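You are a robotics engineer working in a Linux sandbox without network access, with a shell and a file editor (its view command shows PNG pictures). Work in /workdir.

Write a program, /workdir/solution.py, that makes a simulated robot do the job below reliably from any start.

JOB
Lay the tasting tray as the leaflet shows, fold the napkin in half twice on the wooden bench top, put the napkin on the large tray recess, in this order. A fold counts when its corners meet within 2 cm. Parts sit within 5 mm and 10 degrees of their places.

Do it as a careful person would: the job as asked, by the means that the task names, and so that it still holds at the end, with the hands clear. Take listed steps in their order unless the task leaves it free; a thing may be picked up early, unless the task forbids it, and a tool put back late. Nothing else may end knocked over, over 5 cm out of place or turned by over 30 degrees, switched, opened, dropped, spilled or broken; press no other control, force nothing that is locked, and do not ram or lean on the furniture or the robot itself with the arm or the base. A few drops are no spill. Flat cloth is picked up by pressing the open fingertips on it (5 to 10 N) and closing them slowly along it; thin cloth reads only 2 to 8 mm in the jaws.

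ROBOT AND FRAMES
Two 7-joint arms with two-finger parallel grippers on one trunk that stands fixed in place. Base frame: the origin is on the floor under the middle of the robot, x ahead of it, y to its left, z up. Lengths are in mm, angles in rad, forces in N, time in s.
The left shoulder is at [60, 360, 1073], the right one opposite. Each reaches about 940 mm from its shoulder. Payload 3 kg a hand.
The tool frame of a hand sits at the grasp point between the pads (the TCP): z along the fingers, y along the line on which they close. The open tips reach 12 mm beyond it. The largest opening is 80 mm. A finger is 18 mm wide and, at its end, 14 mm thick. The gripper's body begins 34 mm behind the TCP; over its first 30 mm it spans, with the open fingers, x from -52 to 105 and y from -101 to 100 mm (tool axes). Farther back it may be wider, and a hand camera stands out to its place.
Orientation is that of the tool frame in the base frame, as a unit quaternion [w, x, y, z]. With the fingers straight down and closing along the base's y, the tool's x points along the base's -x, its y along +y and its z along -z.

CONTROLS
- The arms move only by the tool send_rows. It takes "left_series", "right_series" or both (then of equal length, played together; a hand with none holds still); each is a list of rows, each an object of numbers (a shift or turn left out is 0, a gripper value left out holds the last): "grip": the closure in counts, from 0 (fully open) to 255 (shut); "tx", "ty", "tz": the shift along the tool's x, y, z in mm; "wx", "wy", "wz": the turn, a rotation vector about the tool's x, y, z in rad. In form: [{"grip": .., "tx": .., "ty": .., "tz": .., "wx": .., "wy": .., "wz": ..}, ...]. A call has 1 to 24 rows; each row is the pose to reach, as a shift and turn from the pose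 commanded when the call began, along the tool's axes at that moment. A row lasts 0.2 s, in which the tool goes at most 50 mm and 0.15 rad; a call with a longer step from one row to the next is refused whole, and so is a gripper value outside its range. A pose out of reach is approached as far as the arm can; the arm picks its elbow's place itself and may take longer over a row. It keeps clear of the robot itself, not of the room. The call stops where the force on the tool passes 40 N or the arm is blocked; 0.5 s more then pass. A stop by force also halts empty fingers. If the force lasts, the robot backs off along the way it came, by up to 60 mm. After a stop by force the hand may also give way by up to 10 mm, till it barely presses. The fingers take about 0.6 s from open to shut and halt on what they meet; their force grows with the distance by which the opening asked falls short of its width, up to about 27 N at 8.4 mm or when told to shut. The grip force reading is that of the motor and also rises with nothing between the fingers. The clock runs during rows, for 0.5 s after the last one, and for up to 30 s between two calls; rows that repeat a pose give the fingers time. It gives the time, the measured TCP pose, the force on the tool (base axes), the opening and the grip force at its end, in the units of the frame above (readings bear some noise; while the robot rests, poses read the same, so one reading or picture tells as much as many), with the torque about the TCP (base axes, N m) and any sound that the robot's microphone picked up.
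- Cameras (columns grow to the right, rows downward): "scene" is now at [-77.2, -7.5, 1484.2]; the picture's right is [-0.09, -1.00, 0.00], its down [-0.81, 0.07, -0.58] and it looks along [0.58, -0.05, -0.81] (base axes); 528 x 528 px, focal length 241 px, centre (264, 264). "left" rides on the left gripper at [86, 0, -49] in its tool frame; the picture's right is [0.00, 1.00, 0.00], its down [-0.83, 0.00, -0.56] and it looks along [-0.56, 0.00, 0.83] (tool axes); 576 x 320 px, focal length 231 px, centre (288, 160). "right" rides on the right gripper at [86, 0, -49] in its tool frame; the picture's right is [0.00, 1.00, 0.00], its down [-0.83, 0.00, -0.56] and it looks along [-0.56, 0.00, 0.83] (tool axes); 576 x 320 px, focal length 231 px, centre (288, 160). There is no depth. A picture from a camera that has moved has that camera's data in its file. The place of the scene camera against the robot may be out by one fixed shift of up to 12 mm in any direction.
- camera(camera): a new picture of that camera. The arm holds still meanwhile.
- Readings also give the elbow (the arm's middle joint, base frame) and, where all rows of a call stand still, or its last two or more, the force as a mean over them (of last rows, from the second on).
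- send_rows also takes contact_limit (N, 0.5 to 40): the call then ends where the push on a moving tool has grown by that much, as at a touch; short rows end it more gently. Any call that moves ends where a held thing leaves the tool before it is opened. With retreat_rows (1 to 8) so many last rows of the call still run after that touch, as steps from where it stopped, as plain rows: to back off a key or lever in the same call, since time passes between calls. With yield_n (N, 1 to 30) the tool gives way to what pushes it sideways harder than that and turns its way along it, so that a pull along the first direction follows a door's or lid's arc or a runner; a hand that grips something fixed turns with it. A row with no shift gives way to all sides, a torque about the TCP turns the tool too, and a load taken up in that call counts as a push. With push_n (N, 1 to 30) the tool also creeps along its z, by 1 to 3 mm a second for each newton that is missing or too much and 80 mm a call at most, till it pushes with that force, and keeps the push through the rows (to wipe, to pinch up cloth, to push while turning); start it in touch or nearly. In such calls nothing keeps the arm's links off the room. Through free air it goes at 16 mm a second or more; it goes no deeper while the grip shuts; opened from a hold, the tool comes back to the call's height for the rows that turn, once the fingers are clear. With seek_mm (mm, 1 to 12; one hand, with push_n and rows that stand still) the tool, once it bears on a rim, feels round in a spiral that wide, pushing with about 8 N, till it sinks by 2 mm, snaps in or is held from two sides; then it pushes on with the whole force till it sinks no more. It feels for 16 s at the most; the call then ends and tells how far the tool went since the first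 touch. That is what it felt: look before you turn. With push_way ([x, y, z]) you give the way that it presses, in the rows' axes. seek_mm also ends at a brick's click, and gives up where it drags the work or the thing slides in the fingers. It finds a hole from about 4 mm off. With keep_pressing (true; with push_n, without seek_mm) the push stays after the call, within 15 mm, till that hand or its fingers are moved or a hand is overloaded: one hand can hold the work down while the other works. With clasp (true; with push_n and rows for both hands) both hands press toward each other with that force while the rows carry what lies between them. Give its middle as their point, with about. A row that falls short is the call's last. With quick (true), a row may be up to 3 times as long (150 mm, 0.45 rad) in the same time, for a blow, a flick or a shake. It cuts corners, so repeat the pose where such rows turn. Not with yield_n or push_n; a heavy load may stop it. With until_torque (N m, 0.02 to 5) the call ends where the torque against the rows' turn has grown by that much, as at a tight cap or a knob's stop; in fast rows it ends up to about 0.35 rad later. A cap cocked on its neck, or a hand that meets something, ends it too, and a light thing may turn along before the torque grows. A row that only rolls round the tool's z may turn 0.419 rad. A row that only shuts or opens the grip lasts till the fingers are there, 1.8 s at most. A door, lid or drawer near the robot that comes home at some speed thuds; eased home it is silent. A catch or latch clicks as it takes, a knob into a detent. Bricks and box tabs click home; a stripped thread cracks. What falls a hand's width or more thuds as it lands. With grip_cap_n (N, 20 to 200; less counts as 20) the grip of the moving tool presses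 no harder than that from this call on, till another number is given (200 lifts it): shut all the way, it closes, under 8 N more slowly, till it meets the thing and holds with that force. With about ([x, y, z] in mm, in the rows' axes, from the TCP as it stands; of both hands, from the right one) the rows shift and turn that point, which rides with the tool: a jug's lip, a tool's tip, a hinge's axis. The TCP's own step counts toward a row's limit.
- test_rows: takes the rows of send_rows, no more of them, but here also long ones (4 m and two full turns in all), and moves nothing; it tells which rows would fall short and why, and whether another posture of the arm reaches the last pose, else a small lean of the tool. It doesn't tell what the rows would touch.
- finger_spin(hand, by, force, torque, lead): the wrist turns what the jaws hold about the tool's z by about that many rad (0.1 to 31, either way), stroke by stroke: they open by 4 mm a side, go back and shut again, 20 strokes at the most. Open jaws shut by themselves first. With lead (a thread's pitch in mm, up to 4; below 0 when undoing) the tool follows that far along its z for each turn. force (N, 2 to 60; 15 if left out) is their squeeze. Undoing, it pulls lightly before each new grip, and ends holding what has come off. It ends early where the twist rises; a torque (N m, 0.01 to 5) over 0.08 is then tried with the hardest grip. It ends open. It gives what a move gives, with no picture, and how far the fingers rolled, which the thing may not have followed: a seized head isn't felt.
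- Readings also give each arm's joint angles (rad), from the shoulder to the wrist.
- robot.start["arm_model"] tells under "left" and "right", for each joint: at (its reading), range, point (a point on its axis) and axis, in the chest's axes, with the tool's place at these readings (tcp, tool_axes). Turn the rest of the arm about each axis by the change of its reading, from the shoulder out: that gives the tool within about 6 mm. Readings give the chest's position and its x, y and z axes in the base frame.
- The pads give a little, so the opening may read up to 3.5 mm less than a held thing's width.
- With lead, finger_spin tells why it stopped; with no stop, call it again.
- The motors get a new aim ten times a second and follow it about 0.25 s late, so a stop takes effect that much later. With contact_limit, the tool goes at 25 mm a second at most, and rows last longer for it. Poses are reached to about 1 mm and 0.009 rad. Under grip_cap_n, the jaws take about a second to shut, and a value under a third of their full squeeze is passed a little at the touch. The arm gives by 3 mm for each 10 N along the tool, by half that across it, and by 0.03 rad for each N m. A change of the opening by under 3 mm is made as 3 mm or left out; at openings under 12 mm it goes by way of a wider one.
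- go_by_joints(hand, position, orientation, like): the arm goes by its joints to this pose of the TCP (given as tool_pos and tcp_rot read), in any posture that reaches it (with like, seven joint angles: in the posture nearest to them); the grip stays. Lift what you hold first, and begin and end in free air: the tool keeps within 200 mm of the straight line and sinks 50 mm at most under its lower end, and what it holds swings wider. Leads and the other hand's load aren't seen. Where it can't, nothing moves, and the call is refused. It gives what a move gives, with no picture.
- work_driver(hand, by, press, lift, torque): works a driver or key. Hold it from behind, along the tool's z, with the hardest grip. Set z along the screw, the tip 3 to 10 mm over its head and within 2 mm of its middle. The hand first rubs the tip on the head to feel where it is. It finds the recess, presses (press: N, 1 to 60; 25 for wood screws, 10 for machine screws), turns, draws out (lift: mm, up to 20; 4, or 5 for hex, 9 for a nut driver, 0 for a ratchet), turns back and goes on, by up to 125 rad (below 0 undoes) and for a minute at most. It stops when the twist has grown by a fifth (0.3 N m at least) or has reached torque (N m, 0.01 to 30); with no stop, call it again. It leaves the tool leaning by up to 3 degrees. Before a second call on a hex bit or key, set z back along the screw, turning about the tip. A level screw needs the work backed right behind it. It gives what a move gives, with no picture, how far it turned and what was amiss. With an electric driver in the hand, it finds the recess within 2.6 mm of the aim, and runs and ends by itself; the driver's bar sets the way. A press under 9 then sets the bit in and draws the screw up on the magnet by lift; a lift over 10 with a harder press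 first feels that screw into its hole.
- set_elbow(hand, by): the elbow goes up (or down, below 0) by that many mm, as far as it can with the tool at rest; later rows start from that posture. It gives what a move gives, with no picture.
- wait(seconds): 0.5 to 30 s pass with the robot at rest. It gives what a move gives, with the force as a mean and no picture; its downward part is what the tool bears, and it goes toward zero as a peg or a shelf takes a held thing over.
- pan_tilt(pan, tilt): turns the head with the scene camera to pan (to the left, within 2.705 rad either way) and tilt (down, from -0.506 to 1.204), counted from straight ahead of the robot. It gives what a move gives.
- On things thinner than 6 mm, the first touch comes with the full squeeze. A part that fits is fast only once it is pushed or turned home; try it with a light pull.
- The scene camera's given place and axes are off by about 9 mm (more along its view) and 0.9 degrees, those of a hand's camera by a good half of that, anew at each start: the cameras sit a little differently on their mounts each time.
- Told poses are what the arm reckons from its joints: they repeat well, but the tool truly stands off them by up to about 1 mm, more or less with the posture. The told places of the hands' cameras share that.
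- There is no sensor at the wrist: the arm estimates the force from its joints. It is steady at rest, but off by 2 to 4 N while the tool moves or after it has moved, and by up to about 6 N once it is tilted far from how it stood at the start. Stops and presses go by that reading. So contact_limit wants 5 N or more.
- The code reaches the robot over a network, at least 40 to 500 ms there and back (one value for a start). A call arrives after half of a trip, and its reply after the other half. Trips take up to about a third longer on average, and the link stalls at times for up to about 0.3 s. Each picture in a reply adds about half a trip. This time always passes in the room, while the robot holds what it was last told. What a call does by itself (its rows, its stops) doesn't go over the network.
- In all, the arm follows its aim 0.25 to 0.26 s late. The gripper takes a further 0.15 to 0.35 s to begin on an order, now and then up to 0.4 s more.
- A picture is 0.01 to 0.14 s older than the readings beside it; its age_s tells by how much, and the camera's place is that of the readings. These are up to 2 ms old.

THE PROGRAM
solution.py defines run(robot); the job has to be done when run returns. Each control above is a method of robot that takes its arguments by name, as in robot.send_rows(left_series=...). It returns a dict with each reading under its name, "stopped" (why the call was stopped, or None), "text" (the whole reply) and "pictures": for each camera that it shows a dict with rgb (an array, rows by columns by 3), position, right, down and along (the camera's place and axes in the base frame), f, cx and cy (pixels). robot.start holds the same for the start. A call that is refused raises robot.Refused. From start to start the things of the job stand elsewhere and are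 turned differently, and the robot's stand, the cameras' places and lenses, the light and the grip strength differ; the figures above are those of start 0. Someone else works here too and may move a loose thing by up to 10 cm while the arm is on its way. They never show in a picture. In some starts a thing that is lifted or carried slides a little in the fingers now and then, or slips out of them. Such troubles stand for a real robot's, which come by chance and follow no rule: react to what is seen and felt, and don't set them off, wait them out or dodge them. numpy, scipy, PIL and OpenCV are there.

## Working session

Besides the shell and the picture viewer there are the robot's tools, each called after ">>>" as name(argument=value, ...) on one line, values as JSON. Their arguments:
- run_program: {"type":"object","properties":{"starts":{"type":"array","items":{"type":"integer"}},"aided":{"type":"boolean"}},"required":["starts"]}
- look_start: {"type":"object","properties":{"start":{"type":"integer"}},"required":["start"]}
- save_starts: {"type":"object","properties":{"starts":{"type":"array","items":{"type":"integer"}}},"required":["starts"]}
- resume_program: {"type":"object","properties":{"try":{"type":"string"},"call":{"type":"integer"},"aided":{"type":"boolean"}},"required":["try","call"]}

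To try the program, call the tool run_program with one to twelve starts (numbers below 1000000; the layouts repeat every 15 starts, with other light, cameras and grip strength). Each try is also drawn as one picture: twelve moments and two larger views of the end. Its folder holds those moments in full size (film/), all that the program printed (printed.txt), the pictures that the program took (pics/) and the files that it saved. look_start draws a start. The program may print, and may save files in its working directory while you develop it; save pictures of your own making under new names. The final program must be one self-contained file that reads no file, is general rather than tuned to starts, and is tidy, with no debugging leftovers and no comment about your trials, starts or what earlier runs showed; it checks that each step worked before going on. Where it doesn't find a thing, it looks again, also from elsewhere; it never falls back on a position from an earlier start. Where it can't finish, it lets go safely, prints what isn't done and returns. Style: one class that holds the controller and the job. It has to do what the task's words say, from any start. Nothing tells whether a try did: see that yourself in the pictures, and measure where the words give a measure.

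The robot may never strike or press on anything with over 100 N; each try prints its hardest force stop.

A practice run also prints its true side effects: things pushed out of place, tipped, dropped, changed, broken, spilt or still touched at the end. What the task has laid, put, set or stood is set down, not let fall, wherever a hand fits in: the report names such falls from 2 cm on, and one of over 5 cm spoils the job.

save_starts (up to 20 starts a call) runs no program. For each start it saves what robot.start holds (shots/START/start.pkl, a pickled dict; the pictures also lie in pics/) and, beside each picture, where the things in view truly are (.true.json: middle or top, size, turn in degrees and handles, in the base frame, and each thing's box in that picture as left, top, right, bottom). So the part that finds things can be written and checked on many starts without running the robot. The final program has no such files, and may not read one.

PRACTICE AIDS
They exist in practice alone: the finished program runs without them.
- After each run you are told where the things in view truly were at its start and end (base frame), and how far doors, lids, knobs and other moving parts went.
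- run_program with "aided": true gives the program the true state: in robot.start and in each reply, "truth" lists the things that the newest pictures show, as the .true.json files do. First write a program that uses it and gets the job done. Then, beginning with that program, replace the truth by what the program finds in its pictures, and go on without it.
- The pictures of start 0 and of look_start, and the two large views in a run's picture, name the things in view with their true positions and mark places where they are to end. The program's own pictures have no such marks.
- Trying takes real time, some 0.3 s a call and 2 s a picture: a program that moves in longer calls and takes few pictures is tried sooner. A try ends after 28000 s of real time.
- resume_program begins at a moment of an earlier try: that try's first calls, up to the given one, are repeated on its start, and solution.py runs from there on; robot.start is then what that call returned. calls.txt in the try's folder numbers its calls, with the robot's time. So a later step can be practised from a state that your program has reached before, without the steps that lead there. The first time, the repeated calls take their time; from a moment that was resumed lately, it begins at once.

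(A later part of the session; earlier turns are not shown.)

>>> run_program(starts=[30,31,32,33,34,35,37,38,39,41,42,44], aided=true)

```text
start 30: the program ran to its end; ended at 1206 s after 612 calls; force stops 0; side effects: none; picture: runs/057_start30/film.png
truly, at the start (base frame, mm): tasting tray middle [801.0, -197.0, 747.0], turned -90.0 degrees; flavour card middle [612.0, 190.0, 773.0], turned -82.0 degrees; iced petit four middle [612.0, -120.0, 763.0], turned -117.0 degrees; iced petit four middle [702.0, 166.0, 758.0], turned -60.0 degrees; iced petit four middle [612.0, -214.0, 763.0], turned 45.0 degrees; iced petit four middle [671.0, 90.0, 761.0], turned -90.0 degrees; cake fork middle [572.0, -365.0, 746.0], turned 0.0 degrees; cake fork middle [639.0, -364.0, 746.0], turned 15.0 degrees; napkin middle [824.0, 244.0, 758.0], its own corners [[816.0, 341.0, 741.0], [766.0, 269.0, 741.0], [832.0, 112.0, 741.0], [937.0, 290.0, 741.0]], 35% lying open; wooden bench top top [874.0, 370.0, 740.0], turned -90.0 degrees; large tray recess top [802.0, -95.0, 749.0], turned -90.0 degrees; sample plate middle [635.0, -82.0, 743.0], turned -90.0 degrees; clothes peg middle [642.0, 395.0, 748.0], turned -10.0 degrees
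truly, at the end (base frame, mm): tasting tray middle [801.0, -197.0, 747.0], turned -90.0 degrees; flavour card middle [879.0, -298.0, 782.0], turned -90.0 degrees; iced petit four middle [813.0, -240.0, 766.0], turned 180.0 degrees; iced petit four middle [814.0, -306.0, 767.0], turned 0.0 degrees; iced petit four middle [742.0, -240.0, 766.0], turned 0.0 degrees; iced petit four middle [743.0, -305.0, 766.0], turned -90.0 degrees; cake fork middle [777.0, -355.0, 755.0], turned -90.0 degrees; cake fork middle [778.0, -390.0, 755.0], turned -91.0 degrees; napkin middle [800.0, -92.0, 752.0], its own corners [[723.0, -16.0, 753.0], [725.0, -17.0, 754.0], [724.0, -25.0, 754.0], [727.0, -19.0, 751.0]], 26% lying open; wooden bench top top [874.0, 370.0, 740.0], turned -90.0 degrees; large tray recess top [802.0, -95.0, 749.0], turned -90.0 degrees; clothes peg middle [642.0, 395.0, 748.0], turned -10.0 degrees

start 31: the program ran to its end; ended at 1455 s after 779 calls; force stops 0; side effects: none; picture: runs/057_start31/film.png
truly, at the start (base frame, mm): tasting tray middle [841.0, -161.0, 747.0], turned -91.0 degrees; flavour card middle [689.0, 195.0, 773.0], turned -77.0 degrees; iced petit four middle [628.0, -145.0, 763.0], turned 91.0 degrees; iced petit four middle [603.0, 19.0, 761.0], turned -89.0 degrees; iced petit four middle [671.0, -231.0, 763.0], turned 85.0 degrees; iced petit four middle [628.0, -48.0, 763.0], turned 78.0 degrees; cake fork middle [594.0, -339.0, 746.0], turned 163.0 degrees; cake fork middle [692.0, -365.0, 746.0], turned 1.0 degrees; napkin middle [769.0, 231.0, 757.0], its own corners [[746.0, 321.0, 742.0], [732.0, 242.0, 749.0], [831.0, 117.0, 741.0], [781.0, 278.0, 761.0]], 25% lying open; wooden bench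 top top [874.0, 370.0, 740.0], turned -90.0 degrees; large tray recess top [843.0, -59.0, 749.0], turned -91.0 degrees; sample plate middle [654.0, -90.0, 743.0], turned -91.0 degrees; clothes peg middle [642.0, 395.0, 748.0], turned -10.0 degrees
truly, at the end (base frame, mm): tasting tray middle [841.0, -161.0, 747.0], turned -91.0 degrees; flavour card middle [918.0, -262.0, 782.0], turned -91.0 degrees; iced petit four middle [854.0, -205.0, 766.0], turned 89.0 degrees; iced petit four middle [853.0, -271.0, 767.0], turned 180.0 degrees; iced petit four middle [783.0, -204.0, 766.0], turned 90.0 degrees; iced petit four middle [782.0, -269.0, 766.0], turned 89.0 degrees; cake fork middle [816.0, -319.0, 755.0], turned -91.0 degrees; cake fork middle [817.0, -353.0, 755.0], turned -91.0 degrees; napkin middle [845.0, -56.0, 752.0], its own corners [[770.0, 25.0, 751.0], [768.0, 26.0, 755.0], [764.0, -3.0, 753.0], [784.0, 26.0, 750.0]], 26% lying open; wooden bench top top [874.0, 370.0, 740.0], turned -90.0 degrees; large tray recess top [843.0, -59.0, 749.0], turned -91.0 degrees; clothes peg middle [642.0, 398.0, 748.0], turned -12.0 degrees

start 32: the program ran to its end; ended at 980 s after 528 calls; force stops 0; side effects: none; picture: runs/057_start32/film.png
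truly, at the start (base frame, mm): tasting tray middle [805.0, -197.0, 747.0], turned -92.0 degrees; flavour card middle [628.0, 268.0, 773.0], turned -88.0 degrees; iced petit four middle [627.0, 34.0, 763.0], turned 53.0 degrees; iced petit four middle [581.0, -43.0, 762.0], turned 166.0 degrees; iced petit four middle [648.0, -64.0, 763.0], turned -3.0 degrees; iced petit four middle [713.0, 152.0, 757.0], turned 164.0 degrees; cake fork middle [584.0, -343.0, 746.0], turned -7.0 degrees; cake fork middle [638.0, -362.0, 746.0], turned 2.0 degrees; napkin middle [815.0, 249.0, 760.0], its own corners [[804.0, 341.0, 742.0], [786.0, 246.0, 741.0], [837.0, 108.0, 741.0], [889.0, 300.0, 741.0]], 25% lying open; wooden bench top top [874.0, 370.0, 740.0], turned -90.0 degrees; large tray recess top [809.0, -95.0, 749.0], turned -92.0 degrees; sample plate middle [626.0, -105.0, 743.0], turned -92.0 degrees; clothes peg middle [642.0, 395.0, 748.0], turned -10.0 degrees
truly, at the end (base frame, mm): tasting tray middle [805.0, -198.0, 747.0], turned -92.0 degrees; flavour card middle [881.0, -301.0, 782.0], turned -92.0 degrees; iced petit four middle [816.0, -241.0, 766.0], turned -2.0 degrees; iced petit four middle [814.0, -307.0, 767.0], turned 88.0 degrees; iced petit four middle [746.0, -238.0, 766.0], turned -2.0 degrees; iced petit four middle [745.0, -305.0, 766.0], turned 88.0 degrees; cake fork middle [777.0, -356.0, 755.0], turned -92.0 degrees; cake fork middle [776.0, -390.0, 755.0], turned -91.0 degrees; napkin middle [807.0, -97.0, 752.0], its own corners [[735.0, -12.0, 752.0], [733.0, -33.0, 762.0], [739.0, -15.0, 750.0], [737.0, -18.0, 752.0]], 26% lying open; wooden bench top top [874.0, 370.0, 740.0], turned -90.0 degrees; large tray recess top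 [809.0, -96.0, 749.0], turned -92.0 degrees; clothes peg middle [642.0, 395.0, 748.0], turned -10.0 degrees

start 33: the program ran to its end; ended at 849 s after 492 calls; force stops 0; side effects: none; picture: runs/057_start33/film.png
truly, at the start (base frame, mm): tasting tray middle [814.0, -215.0, 747.0], turned -92.0 degrees; flavour card middle [618.0, 234.0, 773.0], turned -113.0 degrees; iced petit four middle [654.0, 50.0, 763.0], turned 81.0 degrees; iced petit four middle [741.0, 73.0, 758.0], turned 92.0 degrees; iced petit four middle [649.0, -227.0, 763.0], turned -15.0 degrees; iced petit four middle [580.0, -170.0, 761.0], turned -64.0 degrees; cake fork middle [614.0, -368.0, 746.0], turned 1.0 degrees; cake fork middle [648.0, -345.0, 746.0], turned 0.0 degrees; napkin middle [816.0, 236.0, 756.0], its own corners [[796.0, 327.0, 741.0], [765.0, 253.0, 741.0], [818.0, 108.0, 741.0], [924.0, 283.0, 741.0]], 36% lying open; wooden bench top top [874.0, 370.0, 740.0], turned -90.0 degrees; large tray recess top [818.0, -113.0, 749.0], turned -92.0 degrees; clothes peg middle [642.0, 395.0, 748.0], turned -10.0 degrees; sample plate middle [634.0, -103.0, 743.0], turned -94.0 degrees
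truly, at the end (base frame, mm): tasting tray middle [815.0, -214.0, 747.0], turned -92.0 degrees; flavour card middle [890.0, -316.0, 782.0], turned -92.0 degrees; iced petit four middle [825.0, -257.0, 766.0], turned -3.0 degrees; iced petit four middle [823.0, -324.0, 767.0], turned 88.0 degrees; iced petit four middle [756.0, -255.0, 766.0], turned -92.0 degrees; iced petit four middle [754.0, -322.0, 766.0], turned -94.0 degrees; cake fork middle [787.0, -373.0, 755.0], turned -92.0 degrees; cake fork middle [785.0, -406.0, 755.0], turned -92.0 degrees; napkin middle [817.0, -110.0, 751.0], its own corners [[744.0, -29.0, 752.0], [743.0, -33.0, 752.0], [743.0, -39.0, 754.0], [746.0, -32.0, 750.0]], 25% lying open; wooden bench top top [874.0, 370.0, 740.0], turned -90.0 degrees; large tray recess top [818.0, -112.0, 749.0], turned -92.0 degrees; clothes peg middle [642.0, 395.0, 748.0], turned -10.0 degrees

start 34: the program ran to its end; ended at 1450 s after 772 calls; force stops 2, the hardest at 40 N; side effects: none; picture: runs/057_start34/film.png
truly, at the start (base frame, mm): tasting tray middle [800.0, -234.0, 747.0], turned -87.0 degrees; flavour card middle [593.0, 83.0, 773.0], turned -107.0 degrees; iced petit four middle [627.0, -184.0, 763.0], turned -86.0 degrees; iced petit four middle [728.0, 38.0, 758.0], turned -138.0 degrees; iced petit four middle [600.0, -265.0, 763.0], turned -76.0 degrees; iced petit four middle [575.0, -31.0, 761.0], turned -74.0 degrees; cake fork middle [597.0, -411.0, 746.0], turned 11.0 degrees; cake fork middle [645.0, -391.0, 746.0], turned 6.0 degrees; napkin middle [822.0, 156.0, 758.0], its own corners [[801.0, 248.0, 741.0], [767.0, 168.0, 741.0], [824.0, -15.0, 741.0], [858.0, 207.0, 743.0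]], 31% lying open; wooden bench top top [874.0, 320.0, 740.0], turned -90.0 degrees; large tray recess top [794.0, -133.0, 749.0], turned -87.0 degrees; clothes peg middle [642.0, 345.0, 748.0], turned -10.0 degrees; sample plate middle [627.0, -145.0, 743.0], turned -90.0 degrees
truly, at the end (base frame, mm): tasting tray middle [800.0, -234.0, 747.0], turned -87.0 degrees; flavour card middle [860.0, -330.0, 771.0], turned -87.0 degrees; iced petit four middle [816.0, -276.0, 766.0], turned 93.0 degrees; iced petit four middle [818.0, -342.0, 767.0], turned 3.0 degrees; iced petit four middle [745.0, -281.0, 766.0], turned 93.0 degrees; iced petit four middle [749.0, -346.0, 766.0], turned -177.0 degrees; cake fork middle [597.0, -411.0, 746.0], turned 11.0 degrees; cake fork middle [645.0, -391.0, 746.0], turned 6.0 degrees; napkin middle [645.0, 165.0, 742.0], its own corners [[576.0, 8.0, 744.0], [571.0, 323.0, 744.0], [576.0, 315.0, 756.0], [575.0, 6.0, 745.0]], 50% lying open; wooden bench top top [874.0, 320.0, 740.0], turned -90.0 degrees; large tray recess top [794.0, -133.0, 749.0], turned -87.0 degrees; clothes peg middle [642.0, 346.0, 748.0], turned -9.0 degrees

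start 35: the program ran to its end; ended at 1502 s after 828 calls; force stops 1, the hardest at 40 N; side effects: none; picture: runs/057_start35/film.png
truly, at the start (base frame, mm): tasting tray middle [815.0, -288.0, 747.0], turned -87.0 degrees; flavour card middle [618.0, 69.0, 773.0], turned -102.0 degrees; iced petit four middle [654.0, -252.0, 763.0], turned 78.0 degrees; iced petit four middle [626.0, -328.0, 764.0], turned -173.0 degrees; iced petit four middle [673.0, 92.0, 757.0], turned 168.0 degrees; iced petit four middle [585.0, -136.0, 762.0], turned -9.0 degrees; cake fork middle [563.0, -325.0, 746.0], turned 177.0 degrees; cake fork middle [659.0, -440.0, 746.0], turned 4.0 degrees; napkin middle [812.0, 108.0, 758.0], its own corners [[797.0, 202.0, 742.0], [768.0, 112.0, 741.0], [843.0, -27.0, 741.0], [854.0, 147.0, 745.0]], 27% lying open; wooden bench top top [874.0, 270.0, 740.0], turned -90.0 degrees; large tray recess top [810.0, -186.0, 749.0], turned -87.0 degrees; sample plate middle [627.0, -195.0, 743.0], turned -90.0 degrees; clothes peg middle [642.0, 295.0, 748.0], turned -10.0 degrees
truly, at the end (base frame, mm): tasting tray middle [815.0, -287.0, 747.0], turned -87.0 degrees; flavour card middle [898.0, -384.0, 782.0], turned -87.0 degrees; iced petit four middle [830.0, -330.0, 766.0], turned -177.0 degrees; iced petit four middle [833.0, -396.0, 767.0], turned 3.0 degrees; iced petit four middle [761.0, -332.0, 766.0], turned 3.0 degrees; iced petit four middle [762.0, -398.0, 766.0], turned -178.0 degrees; cake fork middle [801.0, -448.0, 755.0], turned -87.0 degrees; cake fork middle [803.0, -481.0, 755.0], turned -87.0 degrees; napkin middle [765.0, 106.0, 744.0], its own corners [[840.0, 176.0, 746.0], [835.0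, 183.0, 743.0], [834.0, 183.0, 747.0], [845.0, 180.0, 745.0]], 25% lying open; wooden bench top top [874.0, 270.0, 740.0], turned -90.0 degrees; large tray recess top [810.0, -185.0, 749.0], turned -87.0 degrees; sample plate middle [627.0, -195.0, 743.0], turned -90.0 degrees; clothes peg middle [643.0, 299.0, 748.0], turned -12.0 degrees

start 37: the program ran to its end; ended at 1528 s after 769 calls; force stops 1, the hardest at 40 N; side effects: none; picture: runs/057_start37/film.png
truly, at the start (base frame, mm): tasting tray middle [794.0, -167.0, 747.0], turned -90.0 degrees; flavour card middle [689.0, 221.0, 773.0], turned -78.0 degrees; iced petit four middle [616.0, -33.0, 763.0], turned -145.0 degrees; iced petit four middle [582.0, 67.0, 762.0], turned -64.0 degrees; iced petit four middle [627.0, -160.0, 763.0], turned -86.0 degrees; iced petit four middle [726.0, 131.0, 757.0], turned -85.0 degrees; cake fork middle [601.0, -288.0, 746.0], turned 2.0 degrees; cake fork middle [645.0, -303.0, 746.0], turned -1.0 degrees; napkin middle [820.0, 261.0, 756.0], its own corners [[786.0, 373.0, 741.0], [776.0, 286.0, 741.0], [840.0, 144.0, 741.0], [935.0, 329.0, 741.0]], 37% lying open; wooden bench top top [874.0, 420.0, 740.0], turned -90.0 degrees; large tray recess top [794.0, -65.0, 749.0], turned -90.0 degrees; sample plate middle [626.0, -45.0, 743.0], turned -89.0 degrees; clothes peg middle [642.0, 445.0, 748.0], turned -10.0 degrees
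truly, at the end (base frame, mm): tasting tray middle [794.0, -167.0, 747.0], turned -90.0 degrees; flavour card middle [873.0, -267.0, 782.0], turned -90.0 degrees; iced petit four middle [807.0, -210.0, 766.0], turned -180.0 degrees; iced petit four middle [807.0, -275.0, 767.0], turned -90.0 degrees; iced petit four middle [736.0, -210.0, 766.0], turned -90.0 degrees; iced petit four middle [736.0, -276.0, 766.0], turned 180.0 degrees; cake fork middle [772.0, -325.0, 755.0], turned -90.0 degrees; cake fork middle [772.0, -360.0, 755.0], turned -90.0 degrees; napkin middle [795.0, 159.0, 747.0], its own corners [[649.0, 147.0, 741.0], [828.0, 332.0, 741.0], [681.0, 232.0, 741.0], [791.0, -51.0, 750.0]], 48% lying open; wooden bench top top [874.0, 420.0, 740.0], turned -90.0 degrees; large tray recess top [794.0, -65.0, 749.0], turned -90.0 degrees; clothes peg middle [642.0, 445.0, 748.0], turned -10.0 degrees

start 38: the program ran to its end; ended at 1585 s after 771 calls; force stops 1, the hardest at 40 N; side effects: none; picture: runs/057_start38/film.png
truly, at the start (base frame, mm): tasting tray middle [808.0, -216.0, 747.0], turned -89.0 degrees; flavour card middle [621.0, 130.0, 773.0], turned -114.0 degrees; iced petit four middle [597.0, 26.0, 763.0], turned -76.0 degrees; iced petit four middle [692.0, 211.0, 758.0], turned -57.0 degrees; iced petit four middle [608.0, -232.0, 763.0], turned 130.0 degrees; iced petit four middle [617.0, -124.0, 763.0], turned -164.0 degrees; cake fork middle [601.0, -367.0, 746.0], turned 8.0 degrees; cake fork middle [655.0, -343.0, 746.0], turned -1.0 degrees; napkin middle [818.0, 254.0, 755.0], its own corners [[824.0, 342.0, 742.0], [795.0, 259.0, 741.0], [839.0, 111.0, 742.0], [912.0, 282.0, 741.0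]], 26% lying open; wooden bench top top [874.0, 370.0, 740.0], turned -90.0 degrees; large tray recess top [806.0, -114.0, 749.0], turned -89.0 degrees; sample plate middle [624.0, -100.0, 743.0], turned -87.0 degrees; clothes peg middle [642.0, 395.0, 748.0], turned -10.0 degrees
truly, at the end (base frame, mm): tasting tray middle [808.0, -216.0, 747.0], turned -89.0 degrees; flavour card middle [888.0, -315.0, 782.0], turned -89.0 degrees; iced petit four middle [821.0, -258.0, 766.0], turned -179.0 degrees; iced petit four middle [822.0, -325.0, 767.0], turned -89.0 degrees; iced petit four middle [750.0, -260.0, 766.0], turned 1.0 degrees; iced petit four middle [753.0, -326.0, 766.0], turned 91.0 degrees; cake fork middle [788.0, -377.0, 755.0], turned -89.0 degrees; cake fork middle [789.0, -409.0, 755.0], turned -88.0 degrees; napkin middle [806.0, -113.0, 752.0], its own corners [[732.0, -34.0, 753.0], [733.0, -37.0, 752.0], [727.0, -46.0, 758.0], [727.0, -40.0, 757.0]], 26% lying open; wooden bench top top [874.0, 370.0, 740.0], turned -90.0 degrees; large tray recess top [806.0, -114.0, 749.0], turned -89.0 degrees; clothes peg middle [643.0, 399.0, 748.0], turned -8.0 degrees

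start 39: the program ran to its end; ended at 1282 s after 624 calls; force stops 0; side effects: none; picture: runs/057_start39/film.png
truly, at the start (base frame, mm): tasting tray middle [803.0, -187.0, 747.0], turned -92.0 degrees; flavour card middle [727.0, 143.0, 773.0], turned -85.0 degrees; iced petit four middle [596.0, -117.0, 763.0], turned 27.0 degrees; iced petit four middle [669.0, 237.0, 758.0], turned -175.0 degrees; iced petit four middle [581.0, -205.0, 762.0], turned -153.0 degrees; iced petit four middle [602.0, 48.0, 763.0], turned 1.0 degrees; cake fork middle [600.0, -354.0, 746.0], turned -8.0 degrees; cake fork middle [650.0, -329.0, 746.0], turned -11.0 degrees; napkin middle [813.0, 230.0, 757.0], its own corners [[798.0, 333.0, 741.0], [767.0, 249.0, 741.0], [836.0, 89.0, 741.0], [922.0, 303.0, 741.0]], 35% lying open; wooden bench top top [874.0, 370.0, 740.0], turned -90.0 degrees; large tray recess top [806.0, -85.0, 749.0], turned -92.0 degrees; clothes peg middle [642.0, 395.0, 748.0], turned -10.0 degrees; sample plate middle [627.0, -83.0, 743.0], turned -90.0 degrees
truly, at the end (base frame, mm): tasting tray middle [802.0, -187.0, 747.0], turned -92.0 degrees; flavour card middle [878.0, -290.0, 782.0], turned -92.0 degrees; iced petit four middle [814.0, -230.0, 766.0], turned -2.0 degrees; iced petit four middle [812.0, -297.0, 767.0], turned 179.0 degrees; iced petit four middle [744.0, -228.0, 766.0], turned 178.0 degrees; iced petit four middle [741.0, -294.0, 766.0], turned -2.0 degrees; cake fork middle [775.0, -346.0, 755.0], turned -92.0 degrees; cake fork middle [774.0, -380.0, 755.0], turned -92.0 degrees; napkin middle [805.0, -83.0, 752.0], its own corners [[739.0, -7.0, 750.0], [728.0, -19.0, 753.0], [728.0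, -2.0, 751.0], [732.0, -8.0, 750.0]], 26% lying open; wooden bench top top [874.0, 370.0, 740.0], turned -90.0 degrees; large tray recess top [806.0, -86.0, 749.0], turned -92.0 degrees; clothes peg middle [642.0, 395.0, 748.0], turned -10.0 degrees

start 41: the program ran to its end; ended at 896 s after 506 calls; force stops 0; side effects: none; picture: runs/057_start41/film.png
truly, at the start (base frame, mm): tasting tray middle [802.0, -195.0, 747.0], turned -92.0 degrees; flavour card middle [642.0, 214.0, 773.0], turned -106.0 degrees; iced petit four middle [627.0, -134.0, 763.0], turned -86.0 degrees; iced petit four middle [595.0, -62.0, 764.0], turned 7.0 degrees; iced petit four middle [597.0, -199.0, 763.0], turned -29.0 degrees; iced petit four middle [730.0, 84.0, 757.0], turned 115.0 degrees; cake fork middle [603.0, -347.0, 746.0], turned -1.0 degrees; cake fork middle [648.0, -365.0, 746.0], turned -178.0 degrees; napkin middle [828.0, 239.0, 756.0], its own corners [[828.0, 339.0, 741.0], [780.0, 252.0, 741.0], [849.0, 113.0, 742.0], [926.0, 282.0, 741.0]], 31% lying open; wooden bench top top [874.0, 370.0, 740.0], turned -90.0 degrees; large tray recess top [806.0, -93.0, 749.0], turned -92.0 degrees; sample plate middle [627.0, -95.0, 743.0], turned -90.0 degrees; clothes peg middle [642.0, 395.0, 748.0], turned -10.0 degrees
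truly, at the end (base frame, mm): tasting tray middle [803.0, -193.0, 747.0], turned -92.0 degrees; flavour card middle [878.0, -296.0, 782.0], turned -92.0 degrees; iced petit four middle [814.0, -236.0, 766.0], turned 178.0 degrees; iced petit four middle [813.0, -301.0, 767.0], turned -2.0 degrees; iced petit four middle [744.0, -234.0, 766.0], turned -92.0 degrees; iced petit four middle [742.0, -300.0, 766.0], turned 88.0 degrees; cake fork middle [776.0, -352.0, 755.0], turned -92.0 degrees; cake fork middle [774.0, -386.0, 755.0], turned -91.0 degrees; napkin middle [805.0, -89.0, 751.0], its own corners [[731.0, -8.0, 753.0], [732.0, -13.0, 754.0], [730.0, -21.0, 754.0], [736.0, -11.0, 752.0]], 26% lying open; wooden bench top top [874.0, 370.0, 740.0], turned -90.0 degrees; large tray recess top [806.0, -91.0, 749.0], turned -92.0 degrees; clothes peg middle [642.0, 395.0, 748.0], turned -10.0 degrees

start 42: the program ran to its end; ended at 961 s after 512 calls; force stops 0; side effects: none; picture: runs/057_start42/film.png
truly, at the start (base frame, mm): tasting tray middle [814.0, -221.0, 747.0], turned -87.0 degrees; flavour card middle [586.0, 122.0, 773.0], turned -93.0 degrees; iced petit four middle [596.0, -189.0, 763.0], turned 152.0 degrees; iced petit four middle [615.0, -117.0, 764.0], turned 109.0 degrees; iced petit four middle [638.0, -262.0, 763.0], turned -178.0 degrees; iced petit four middle [677.0, 73.0, 757.0], turned -145.0 degrees; cake fork middle [611.0, -383.0, 746.0], turned -3.0 degrees; cake fork middle [663.0, -387.0, 746.0], turned 3.0 degrees; napkin middle [821.0, 174.0, 753.0], its own corners [[807.0, 261.0, 742.0], [799.0, 169.0, 741.0], [849.0, 37.0, 741.0], [896.0, 237.0, 741.0]], 29% lying open; wooden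 bench top top [874.0, 320.0, 740.0], turned -90.0 degrees; large tray recess top [809.0, -119.0, 749.0], turned -87.0 degrees; clothes peg middle [642.0, 345.0, 748.0], turned -10.0 degrees; sample plate middle [613.0, -146.0, 743.0], turned -87.0 degrees
truly, at the end (base frame, mm): tasting tray middle [814.0, -219.0, 747.0], turned -87.0 degrees; flavour card middle [899.0, -316.0, 782.0], turned -87.0 degrees; iced petit four middle [828.0, -262.0, 766.0], turned -87.0 degrees; iced petit four middle [833.0, -328.0, 767.0], turned 3.0 degrees; iced petit four middle [758.0, -266.0, 766.0], turned 3.0 degrees; iced petit four middle [762.0, -332.0, 766.0], turned 93.0 degrees; cake fork middle [802.0, -379.0, 755.0], turned -86.0 degrees; cake fork middle [803.0, -413.0, 755.0], turned -87.0 degrees; napkin middle [808.0, -117.0, 751.0], its own corners [[730.0, -40.0, 752.0], [730.0, -50.0, 752.0], [731.0, -54.0, 756.0], [730.0, -46.0, 750.0]], 26% lying open; wooden bench top top [874.0, 320.0, 740.0], turned -90.0 degrees; large tray recess top [809.0, -118.0, 749.0], turned -87.0 degrees; clothes peg middle [643.0, 351.0, 748.0], turned -5.0 degrees

start 44: the program ran to its end; ended at 947 s after 529 calls; force stops 0; side effects: none; picture: runs/057_start44/film.png
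truly, at the start (base frame, mm): tasting tray middle [822.0, -214.0, 747.0], turned -91.0 degrees; flavour card middle [611.0, 154.0, 773.0], turned -65.0 degrees; iced petit four middle [639.0, -12.0, 763.0], turned 83.0 degrees; iced petit four middle [680.0, 148.0, 758.0], turned -133.0 degrees; iced petit four middle [632.0, -202.0, 763.0], turned -91.0 degrees; iced petit four middle [627.0, -98.0, 763.0], turned -96.0 degrees; cake fork middle [665.0, -388.0, 746.0], turned 13.0 degrees; cake fork middle [602.0, -406.0, 746.0], turned -169.0 degrees; napkin middle [805.0, 206.0, 757.0], its own corners [[786.0, 296.0, 742.0], [765.0, 223.0, 741.0], [828.0, 72.0, 741.0], [899.0, 264.0, 741.0]], 31% lying open; large tray recess top [824.0, -112.0, 749.0], turned -91.0 degrees; sample plate middle [624.0, -137.0, 743.0], turned -94.0 degrees; clothes peg middle [642.0, 345.0, 748.0], turned -10.0 degrees
truly, at the end (base frame, mm): tasting tray middle [822.0, -214.0, 747.0], turned -91.0 degrees; flavour card middle [899.0, -316.0, 782.0], turned -91.0 degrees; iced petit four middle [834.0, -257.0, 766.0], turned -1.0 degrees; iced petit four middle [834.0, -323.0, 767.0], turned -91.0 degrees; iced petit four middle [764.0, -256.0, 766.0], turned -91.0 degrees; iced petit four middle [763.0, -322.0, 766.0], turned -91.0 degrees; cake fork middle [797.0, -406.0, 755.0], turned -91.0 degrees; cake fork middle [797.0, -372.0, 755.0], turned -91.0 degrees; napkin middle [822.0, -110.0, 751.0], its own corners [[750.0, -31.0, 754.0], [747.0, -31.0, 755.0], [747.0, -40.0, 754.0], [751.0, -32.0, 750.0]], 26% lying open; wooden bench top top [874.0, 320.0, 740.0], turned -90.0 degrees; large tray recess top [824.0, -112.0, 749.0], turned -91.0 degrees; clothes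 peg middle [642.0, 347.0, 748.0], turned -8.0 degrees
```

```bash
cd /workdir/dev; cat rs.py; python3 rs.py 057 | cut -c1-260 | head -150
```

```text
import sys,glob,re
# rs.py RUN: the napkin's story, short
for d in sorted(glob.glob('/workdir/runs/'+sys.argv[1]+'*'),key=lambda s:int(s.split('start')[-1].split('_')[0])):
    L=open(d+'/log.txt').read().split('\n'); k=[i for i,l in enumerate(L) if 'LAID' in l]
    out='== '+d.split('/')[-1]+(' TRAYFAIL' if k and 'Traceback' in ' '.join(L[:k[0]]) else '')+' '
    for l in L[k[0] if k else 0:]:
        w=re.sub(r'\s+',' ',l).replace('[ ','[').replace(', ',',').replace('array','').split(' ')
        if len(w)<2: continue
        t,r=w[0],' '.join(w[2:])
        if w[1]=='pinch': out+=' P('+re.sub(r'[lr] y\S+ p\S+ gap ','',r)[:-1]+')'
        elif w[1]=='caught': out+=' C(%s)'%' '.join(w[4:])
        elif w[1]=='stretch': out+=' S'+w[4]
        elif w[1]=='STEP' and w[2]=='draw_tail': out+=' TAIL'
        elif w[1]=='NOTE': out+=' !'+r[:40]
        elif w[1] in('STOP','SHORT'): out+=' '+w[1]
        elif w[1]=='MARK' and w[2]=='tips': out+=' K'+' '.join(w[3:5])
        elif w[1]=='MARK' and (len(sys.argv)<3 or re.search(sys.argv[2],r)): out+='\n'+t+' '+r
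        elif 'Error' in l: out+='\n'+l
    print(out)
== 057_start30 
531 LAID
549 spread [370. 7.] P(1.7 c3@57) C(c1@30) S372 K[109. -46.] P(2.0 c0@17) S268
697 hem [[72,132],[82,-128]] 244,153,17 229,-151,4 41,-153,10 33,157,3 P(1.4 c3@37; 1.7 c2@34)
762 middles None -14,140,3 10,-174,1 212,-150,5 210,153,5
762 hem [[31,115],[52,-149]] -14,140,3 10,-174,1 212,-150,5 210,153,5 P(1.7 c0@32; 30.0 c1@82) !the pinch at the napkin's edge caught no
816 middles None -7,144,3 11,-170,1 209,-147,5 199,158,4
816 hem [[36,120],[50,-145]] -7,144,3 11,-170,1 209,-147,5 199,158,4 P(1.7 c0@34; 1.4 c1@46)
883 middles None 216,163,3 219,-147,3 13,-165,2 -3,151,3
883 hem [[38,126],[54,-137]] 216,163,3 219,-147,3 13,-165,2 -3,151,3 P(1.7 c3@34; 1.7 c2@38)
950 middles [[152,127],[157,-136]] -8,148,4 0,-164,1 218,-155,5 210,149,5 P(1.4 c3@58; 1.7 c2@57)
1011 folded 311 True 319x159 fill 0.95 [4 5] 28,160,5 26,-154,6 30,-156,6 32,158,3
1011 flaws [8.4 -1.3 8.4] True
1047 strip 1.8 len 291 over 17 sides 77 73 292,77,5 -17,78,-6 -21,71,-11 290,73,3
1054 tail 24 292,77,5 -17,78,-6 -21,71,-11 290,73,3
1068 far [291.5 75. ] gap 2.2 292,77,5 227,77,53 223,73,59 289,73,3
1075 f2 released [2 4 4 6 6 6] 292,77,5 291,75,5 291,71,7 289,73,2
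1094 square [-35. 302.] 1 163x162 [2 4 4 4 5 5]
1094 f2 done seen 4 [2 4 4 4 5 5] 292,76,4 291,75,5 291,71,6 290,73,2
1097 folded 155 True 161x160 fill 0.93 [2 4 4 4 5 5] 288,71,4 287,70,5 287,66,6 286,68,2
1120 square [-118. 271.] -0 166x156 [2 3 4 4 4 5] P(1.7 c2@152)
1175 square [9. -5.] -3 164x159 [2 4 5 6 7 8]
1175 folded 155 True 164x159 fill 0.93 [2 4 5 6 7 8] 185,-232,13 187,-232,14 187,-239,14 189,-234,11
1188 square [4. 0.] 0 165x158 [2 4 5 7 8 9]
1188 folded 155 True 165x158 fill 0.94 [2 4 5 7 8 9] 174,-231,13 176,-232,14 175,-240,14 178,-234,11
1188 centred notch 2 [2 4 5 7 8 9]
1202 final [-1. 3. 3.] [2 4 5 7 8 9]
== 057_start31 
461 LAID
476 spread [281. -64.] P(2.2 c2@18) C(c0@18) S320 K[89. -22.] P(2.0 c1@13) S273
620 hem [[22,141],[65,-114]] 247,-127,41 233,164,5 -12,164,-6 40,-144,1 P(1.4 c2@35; 29.9 c3@73) !the pinch at the napkin's edge caught no
659 hem [[38,144],[59,-112]] 298,-114,26 222,163,6 6,172,1 32,-141,1 P(2.0 c2@34; 29.6 c3@65) !the pinch at the napkin's edge caught no
698 spread [43. -71.] P(2.0 c3@51) C(c1@45) S370 K[189. -68.] P(2.2 c2@20) S237
838 hem None 216,32,1 196,-130,2 229,138,26 197,157,1
838 spread [264. 146.] P(2.6 c2@40 c3@52) C(c1@26) S323 K[137. -31.] P(2.1 c0@18) S266
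989 hem [[60,191],[25,-68]] 332,138,2 242,-153,6 -27,-65,-47 40,222,1 P(1.7 c3@49; 1.6 c2@57)
1057 middles None 1,128,4 43,-184,2 189,-139,8 237,158,4
1057 hem [[48,106],[82,-157]] 1,128,4 43,-184,2 189,-139,8 237,158,4 P(1.8 c0@30; 29.8 c1@84) !the pinch at the napkin's edge caught no
1096 middles None -13,127,1 37,-184,2 177,-138,7 221,160,6
1096 hem [[35,106],[73,-154]] -13,127,1 37,-184,2 177,-138,7 221,160,6 P(1.6 c0@33; 1.8 c1@46)
1157 middles None 204,150,11 207,-152,3 11,-163,3 -3,149,1
1157 hem [[36,126],[50,-139]] 204,150,11 207,-152,3 11,-163,3 -3,149,1 P(1.8 c3@37; 1.8 c2@36)
1218 middles [[147,128],[153,-135]] -13,149,-2 -1,-166,0 219,-151,5 224,158,3 P(1.7 c3@69; 1.8 c2@60)
1274 folded 311 True 319x157 fill 0.96 [6 15] 25,162,3 27,-155,4 29,-149,3 40,163,1
1274 flaws [6.7 -0.7 5.7] True
1307 strip 1.4 len 290 over 18 sides 78 77 292,80,3 -17,78,-5 -12,77,-3 295,66,1
1313 tail 20 292,80,3 -17,78,-5 -12,77,-3 295,66,1
1327 far [293.5 80.2] gap 2.2 292,80,3 223,78,53 219,76,50 295,66,1
1334 f2 released [6 7 8 14 17 17] 293,79,2 295,81,8 288,80,6 296,65,1
1352 square [-79. 264.] 3 162x159 [5 6 8 15 17 18]
1352 f2 done seen 3 [5 6 8 15 17 18] 293,80,2 296,82,6 288,82,5 297,66,1
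1355 folded 155 True 159x158 fill 0.96 [5 6 8 15 17 18] 291,72,2 294,74,6 286,73,5 295,58,1
1376 square [-167. 235.] -0 162x158 [5 7 8 14 18 18] P(1.8 c2@154)
1426 square [-5. 1.] -13 164x164 [5 14 17 29 30 35]
1426 folded 155 True 164x164 fill 0.94 [5 14 17 29 30 35] 234,-173,11 232,-171,15 222,-199,12 248,-175,10
1438 square [3. -1.] -1 165x165 [5 14 17 29 29 35]
1438 folded 155 True 165x165 fill 0.93 [5 14 17 29 29 35] 221,-188,11 219,-187,15 215,-216,13 235,-187,10
1438 centred notch 2 [5 14 17 29 29 35]
1452 final [3. 4. 4.] [5 14 17 29 29 35]
== 057_start32 
457 LAID
471 spread [258. -53.] P(2.0 c2@60) C(c0@35 c1@67) S296 TAIL K[90. 0.] P(2.0 c2@19) S440 K[157. -62.] P(2.0 c3@13 c1@38) S262
676 hem [[33,125],[83,-130]] 204,-97,3 54,-161,1 -8,145,3 300,163,20 P(1.7 c2@36; 1.7 c1@34)
739 middles [[144,118],[155,-138]] 1,-177,1 236,-156,2 214,154,5 -15,135,-4 P(1.7 c2@70; 1.7 c1@72)
796 folded 311 True 319x156 fill 0.97 [5 8] 24,-161,1 26,-156,1 25,161,1 22,154,3
796 flaws [8.3 -1.8 9.7] True
831 strip 2.7 len 290 over 11 sides 78 77 -15,79,-17 -8,77,-17 293,77,1 286,79,4
838 tail 25 -15,79,-17 -8,77,-17 293,77,1 286,79,4
851 far [293.5 77.1] gap 2.3 233,78,56 196,68,59 293,76,1 287,79,4
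858 f2 released [5 8 8 10 16 18] 300,78,5 286,75,13 299,76,1 292,78,5
876 square [-48. 302.] 4 164x157 [4 8 8 10 16 16]
876 f2 done seen 8 [4 8 8 10 16 16] 301,78,4 287,75,11 300,76,1 293,78,4
880 folded 155 True 164x155 fill 0.95 [4 8 8 10 16 16] 297,76,4 283,73,11 296,74,1 289,76,4
901 square [-140. 267.] 2 159x156 [4 7 8 11 18 18] P(1.7 c1@148)
949 square [-7. -2.] 8 163x161 [5 5 6 17 22 22]
949 folded 155 True 163x161 fill 0.92 [5 5 6 17 22 22] 166,-238,12 167,-258,22 170,-240,10 168,-244,12
962 square [2. -1.] -0 163x160 [4 5 6 18 22 23]
962 folded 155 True 163x160 fill 0.93 [4 5 6 18 22 23] 186,-225,12 184,-246,22 190,-228,10 188,-231,12
962 centred notch 5 [4 5 6 18 22 23]
975 final [-2. -2. 3.] [4 5 6 18 22 23]
== 057_start33 
412 LAID
425 spread [360. -1.] P(2.0 c3@56) C(c1@25) S379 K[92. -62.] P(2.0 c0@20) S259
558 hem [[81,140],[78,-118]] 236,152,14 234,-152,4 37,-145,3 42,167,1 P(1.7 c3@37; 1.7 c2@41)
622 middles [[147,127],[156,-130]] -12,150,3 2,-164,3 236,-155,4 201,139,2 P(1.7 c3@62; 1.7 c2@69)
676 folded 311 True 317x157 fill 0.97 [5 5] 26,161,6 23,-154,5 25,-157,1 27,159,1
676 flaws [1.7 -1.3 4.7] True
708 strip 1.1 len 287 over 16 sides 77 75 293,78,6 -19,79,-6 -21,77,-11 290,77,1
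714 tail 24 293,78,6 -19,79,-6 -21,77,-11 290,77,1
727 far [290.1 77.2] gap 2.3 293,78,6 231,77,52 222,77,60 290,77,1
733 f2 released [2 4 4 5 5 5] 293,78,4 288,78,4 288,77,6 290,77,1
751 square [-66. 311.] 4 161x154 [3 3 4 4 5 5]
751 f2 done seen 5 [3 3 4 4 5 5] 293,78,3 288,79,3 289,77,5 291,77,1
754 folded 155 True 159x154 fill 0.96 [3 3 4 4 5 5] 291,66,3 286,67,3 287,65,5 289,65,1
774 square [-146. 286.] 1 161x154 [1 3 4 4 5 5] P(1.7 c2@155)
822 square [6. -3.] -3 164x158 [3 3 4 5 9 9]
822 folded 155 True 164x158 fill 0.93 [3 3 4 5 9 9] 201,-242,12 200,-246,12 199,-251,14 202,-244,10
833 square [3. 0.] 0 164x158 [4 4 4 6 9 10]
833 folded 155 True 164x158 fill 0.92 [4 4 4 6 9 10] 194,-242,12 193,-246,12 193,-252,14 196,-245,10
833 centred notch 5 [4 4 4 6 9 10]
846 final [-1. 3. 3.] [4 4 4 6 9 10]
== 057_start34 TRAYFAIL 
385 LAID
397 spread [265. -110.] P(9.0 c2@57) C(c0@21 c3@62) S378 K[187. -59.] P(2.2 c3@26 c1@28) S238
519 hem [[61,145],[86,-117]] 243,-121,29 274,134,33 20,169,1 52,-147,1 P(2.0 c2@40; 2.0 c3@38)
580 middles [[144,124],[153,-138]] -1,-174,5 -14,138,-3 221,156,3 235,-159,2 P(2.0 c2@72; 2.0 c3@71)
631 folded 311 True 322x159 fill 0.96 [6 8] 26,-160,13 22,152,3 23,160,1 26,-159,7
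631 flaws [11.1 -2.1 5.7] True
663 strip 1.9 len 289 over 16 sides 78 77 -20,78,-15 286,78,2 293,77,1 -9,79,-22
670 tail 29 -20,78,-15 286,78,2 293,77,1 -9,79,-22
683 far [285.8 77.3] gap 2.2 235,68,61 277,80,2 286,78,1 215,70,63
693 f2 released [4 7 7 8 13 15] 293,75,1 279,80,1 286,78,1 280,76,3
711 square [-21. 291.] -0 165x162 [2 6 6 9 15 15]
711 f2 done seen 16 [2 6 6 9 15 15] 294,75,1 280,79,1 286,78,1 280,79,3
714 folded 155 True 162x161 fill 0.94 [2 6 6 9 15 15] 291,66,1 277,70,1 283,69,1 277,70,3
734 square [-97. 268.] -3 165x163 [3 7 7 8 15 15] P(7.6 c3@157)
787 square [-5. 3.] -3 162x161 [3 4 7 13 16 19]
787 folded 155 True 162x161 fill 0.92 [3 4 7 13 16 19] 166,-214,10 162,-230,10 165,-227,10 160,-232,10
799 square [2. -0.] -0 163x162 [3 5 7 12 16 18]
799 folded 155 True 163x162 fill 0.92 [3 5 7 12 16 18] 169,-220,10 166,-236,10 169,-232,10 164,-237,12
799 centred notch 21 [3 5 7 12 16 18]
808 fetch P(29.7 c3@119) !the pinch at the napkin caught nothing
853 fetch P(2.8 c3@103) TAIL
907 spread [237. -102.] P(2.8 c1@22 c2@41) C(c1@10 c2@35) S237 TAIL K[95. 17.] STOP P(30.2 c3@63) K[101. 20.] STOP P(2.5 c3@17) !the napkin slipped out of the fingers TAIL
1067 spread [126. -56.] P(2.2 c2@26 c0@41) C(c0@17 c1@66) S321 K[103. -23.] P(2.0 c1@12) S266
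1202 hem None 313,-109,10 303,163,9 -3,152,19 56,-114,1
1202 spread [278. 99.] P(2.0 c1@55) C(c3@27) S382 K[113. -75.] P(2.5 c2@18) S235
1334 hem [[59,137],[76,-123]] 39,-149,1 16,162,1 244,152,32 233,-139,1 P(1.4 c1@40; 1.7 c0@35)
1394 middles [[137,125],[154,-137]] 224,-153,2 206,155,2 -15,134,9 0,-173,0 P(2.0 c1@66; 2.0 c0@60)
== 057_start35 
467 LAID
481 spread [255. 58.] P(2.2 c0@40 c3@65) C(c2@17 c1@58) S344 K[129. -39.] P(1.9 c1@30) S253
612 hem [[52,163],[46,-93]] 13,187,14 246,160,20 233,-138,7 7,-117,1 P(1.9 c0@41; 1.9 c3@36)
671 middles [[142,124],[147,-134]] 222,154,12 -12,145,4 -8,-168,-1 216,-151,2 P(1.9 c0@71; 1.9 c3@67)
726 folded 311 True 320x157 fill 0.96 [8 12] 30,164,2 27,154,8 25,-158,3 26,-150,1
726 flaws [9. 4.6 9.6] False
726 hem [[69,132],[67,-128]] 30,164,2 27,154,8 25,-158,3 26,-150,1 P(1.6 c1@35 c0@50; 1.6 c2@37 c3@45)
786 middles [[156,134],[149,-128]] 2,164,2 204,142,4 216,-158,3 -6,-147,1 P(1.6 c1@44; 1.6 c2@66)
837 folded 311 True 325x156 fill 0.96 [11 12] 25,158,4 20,147,4 25,-163,8 23,-153,5
837 flaws [14.1 -2.1 15.3] False
837 hem [[61,122],[65,-132]] 25,158,4 20,147,4 25,-163,8 23,-153,5 P(1.9 c1@43 c0@46; 1.9 c3@36 c2@37)
896 middles [[141,127],[161,-132]] 217,159,8 -14,136,7 8,-172,1 211,-131,1 P(1.9 c0@63; 1.9 c3@42)
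947 folded 311 True 320x158 fill 0.96 [7 14] 30,163,2 26,151,9 27,-157,4 27,-151,1
947 flaws [9. -2.3 11.7] True
979 strip 2.9 len 283 over 14 sides 77 78 288,76,2 277,78,9 -12,80,-20 -8,79,-16
994 strip 2.4 len 283 over 17 sides 79 78 288,79,2 277,80,9 -14,82,-10 -9,83,-8
1009 strip 1.9 len 283 over 15 sides 80 79 287,80,2 276,81,9 -11,84,-1 -5,84,-1 !the napkin could not be slid to the benc
1016 folded 311 True 310x160 fill 0.93 [6 13] 284,72,2 273,72,9 -14,66,-1 -8,66,-1
1016 flaws [-11.5 2.9 6.6] True
1030 strip 1.8 len 282 over 15 sides 80 79 287,80,2 276,81,9 -11,84,-3 -5,84,-2
```

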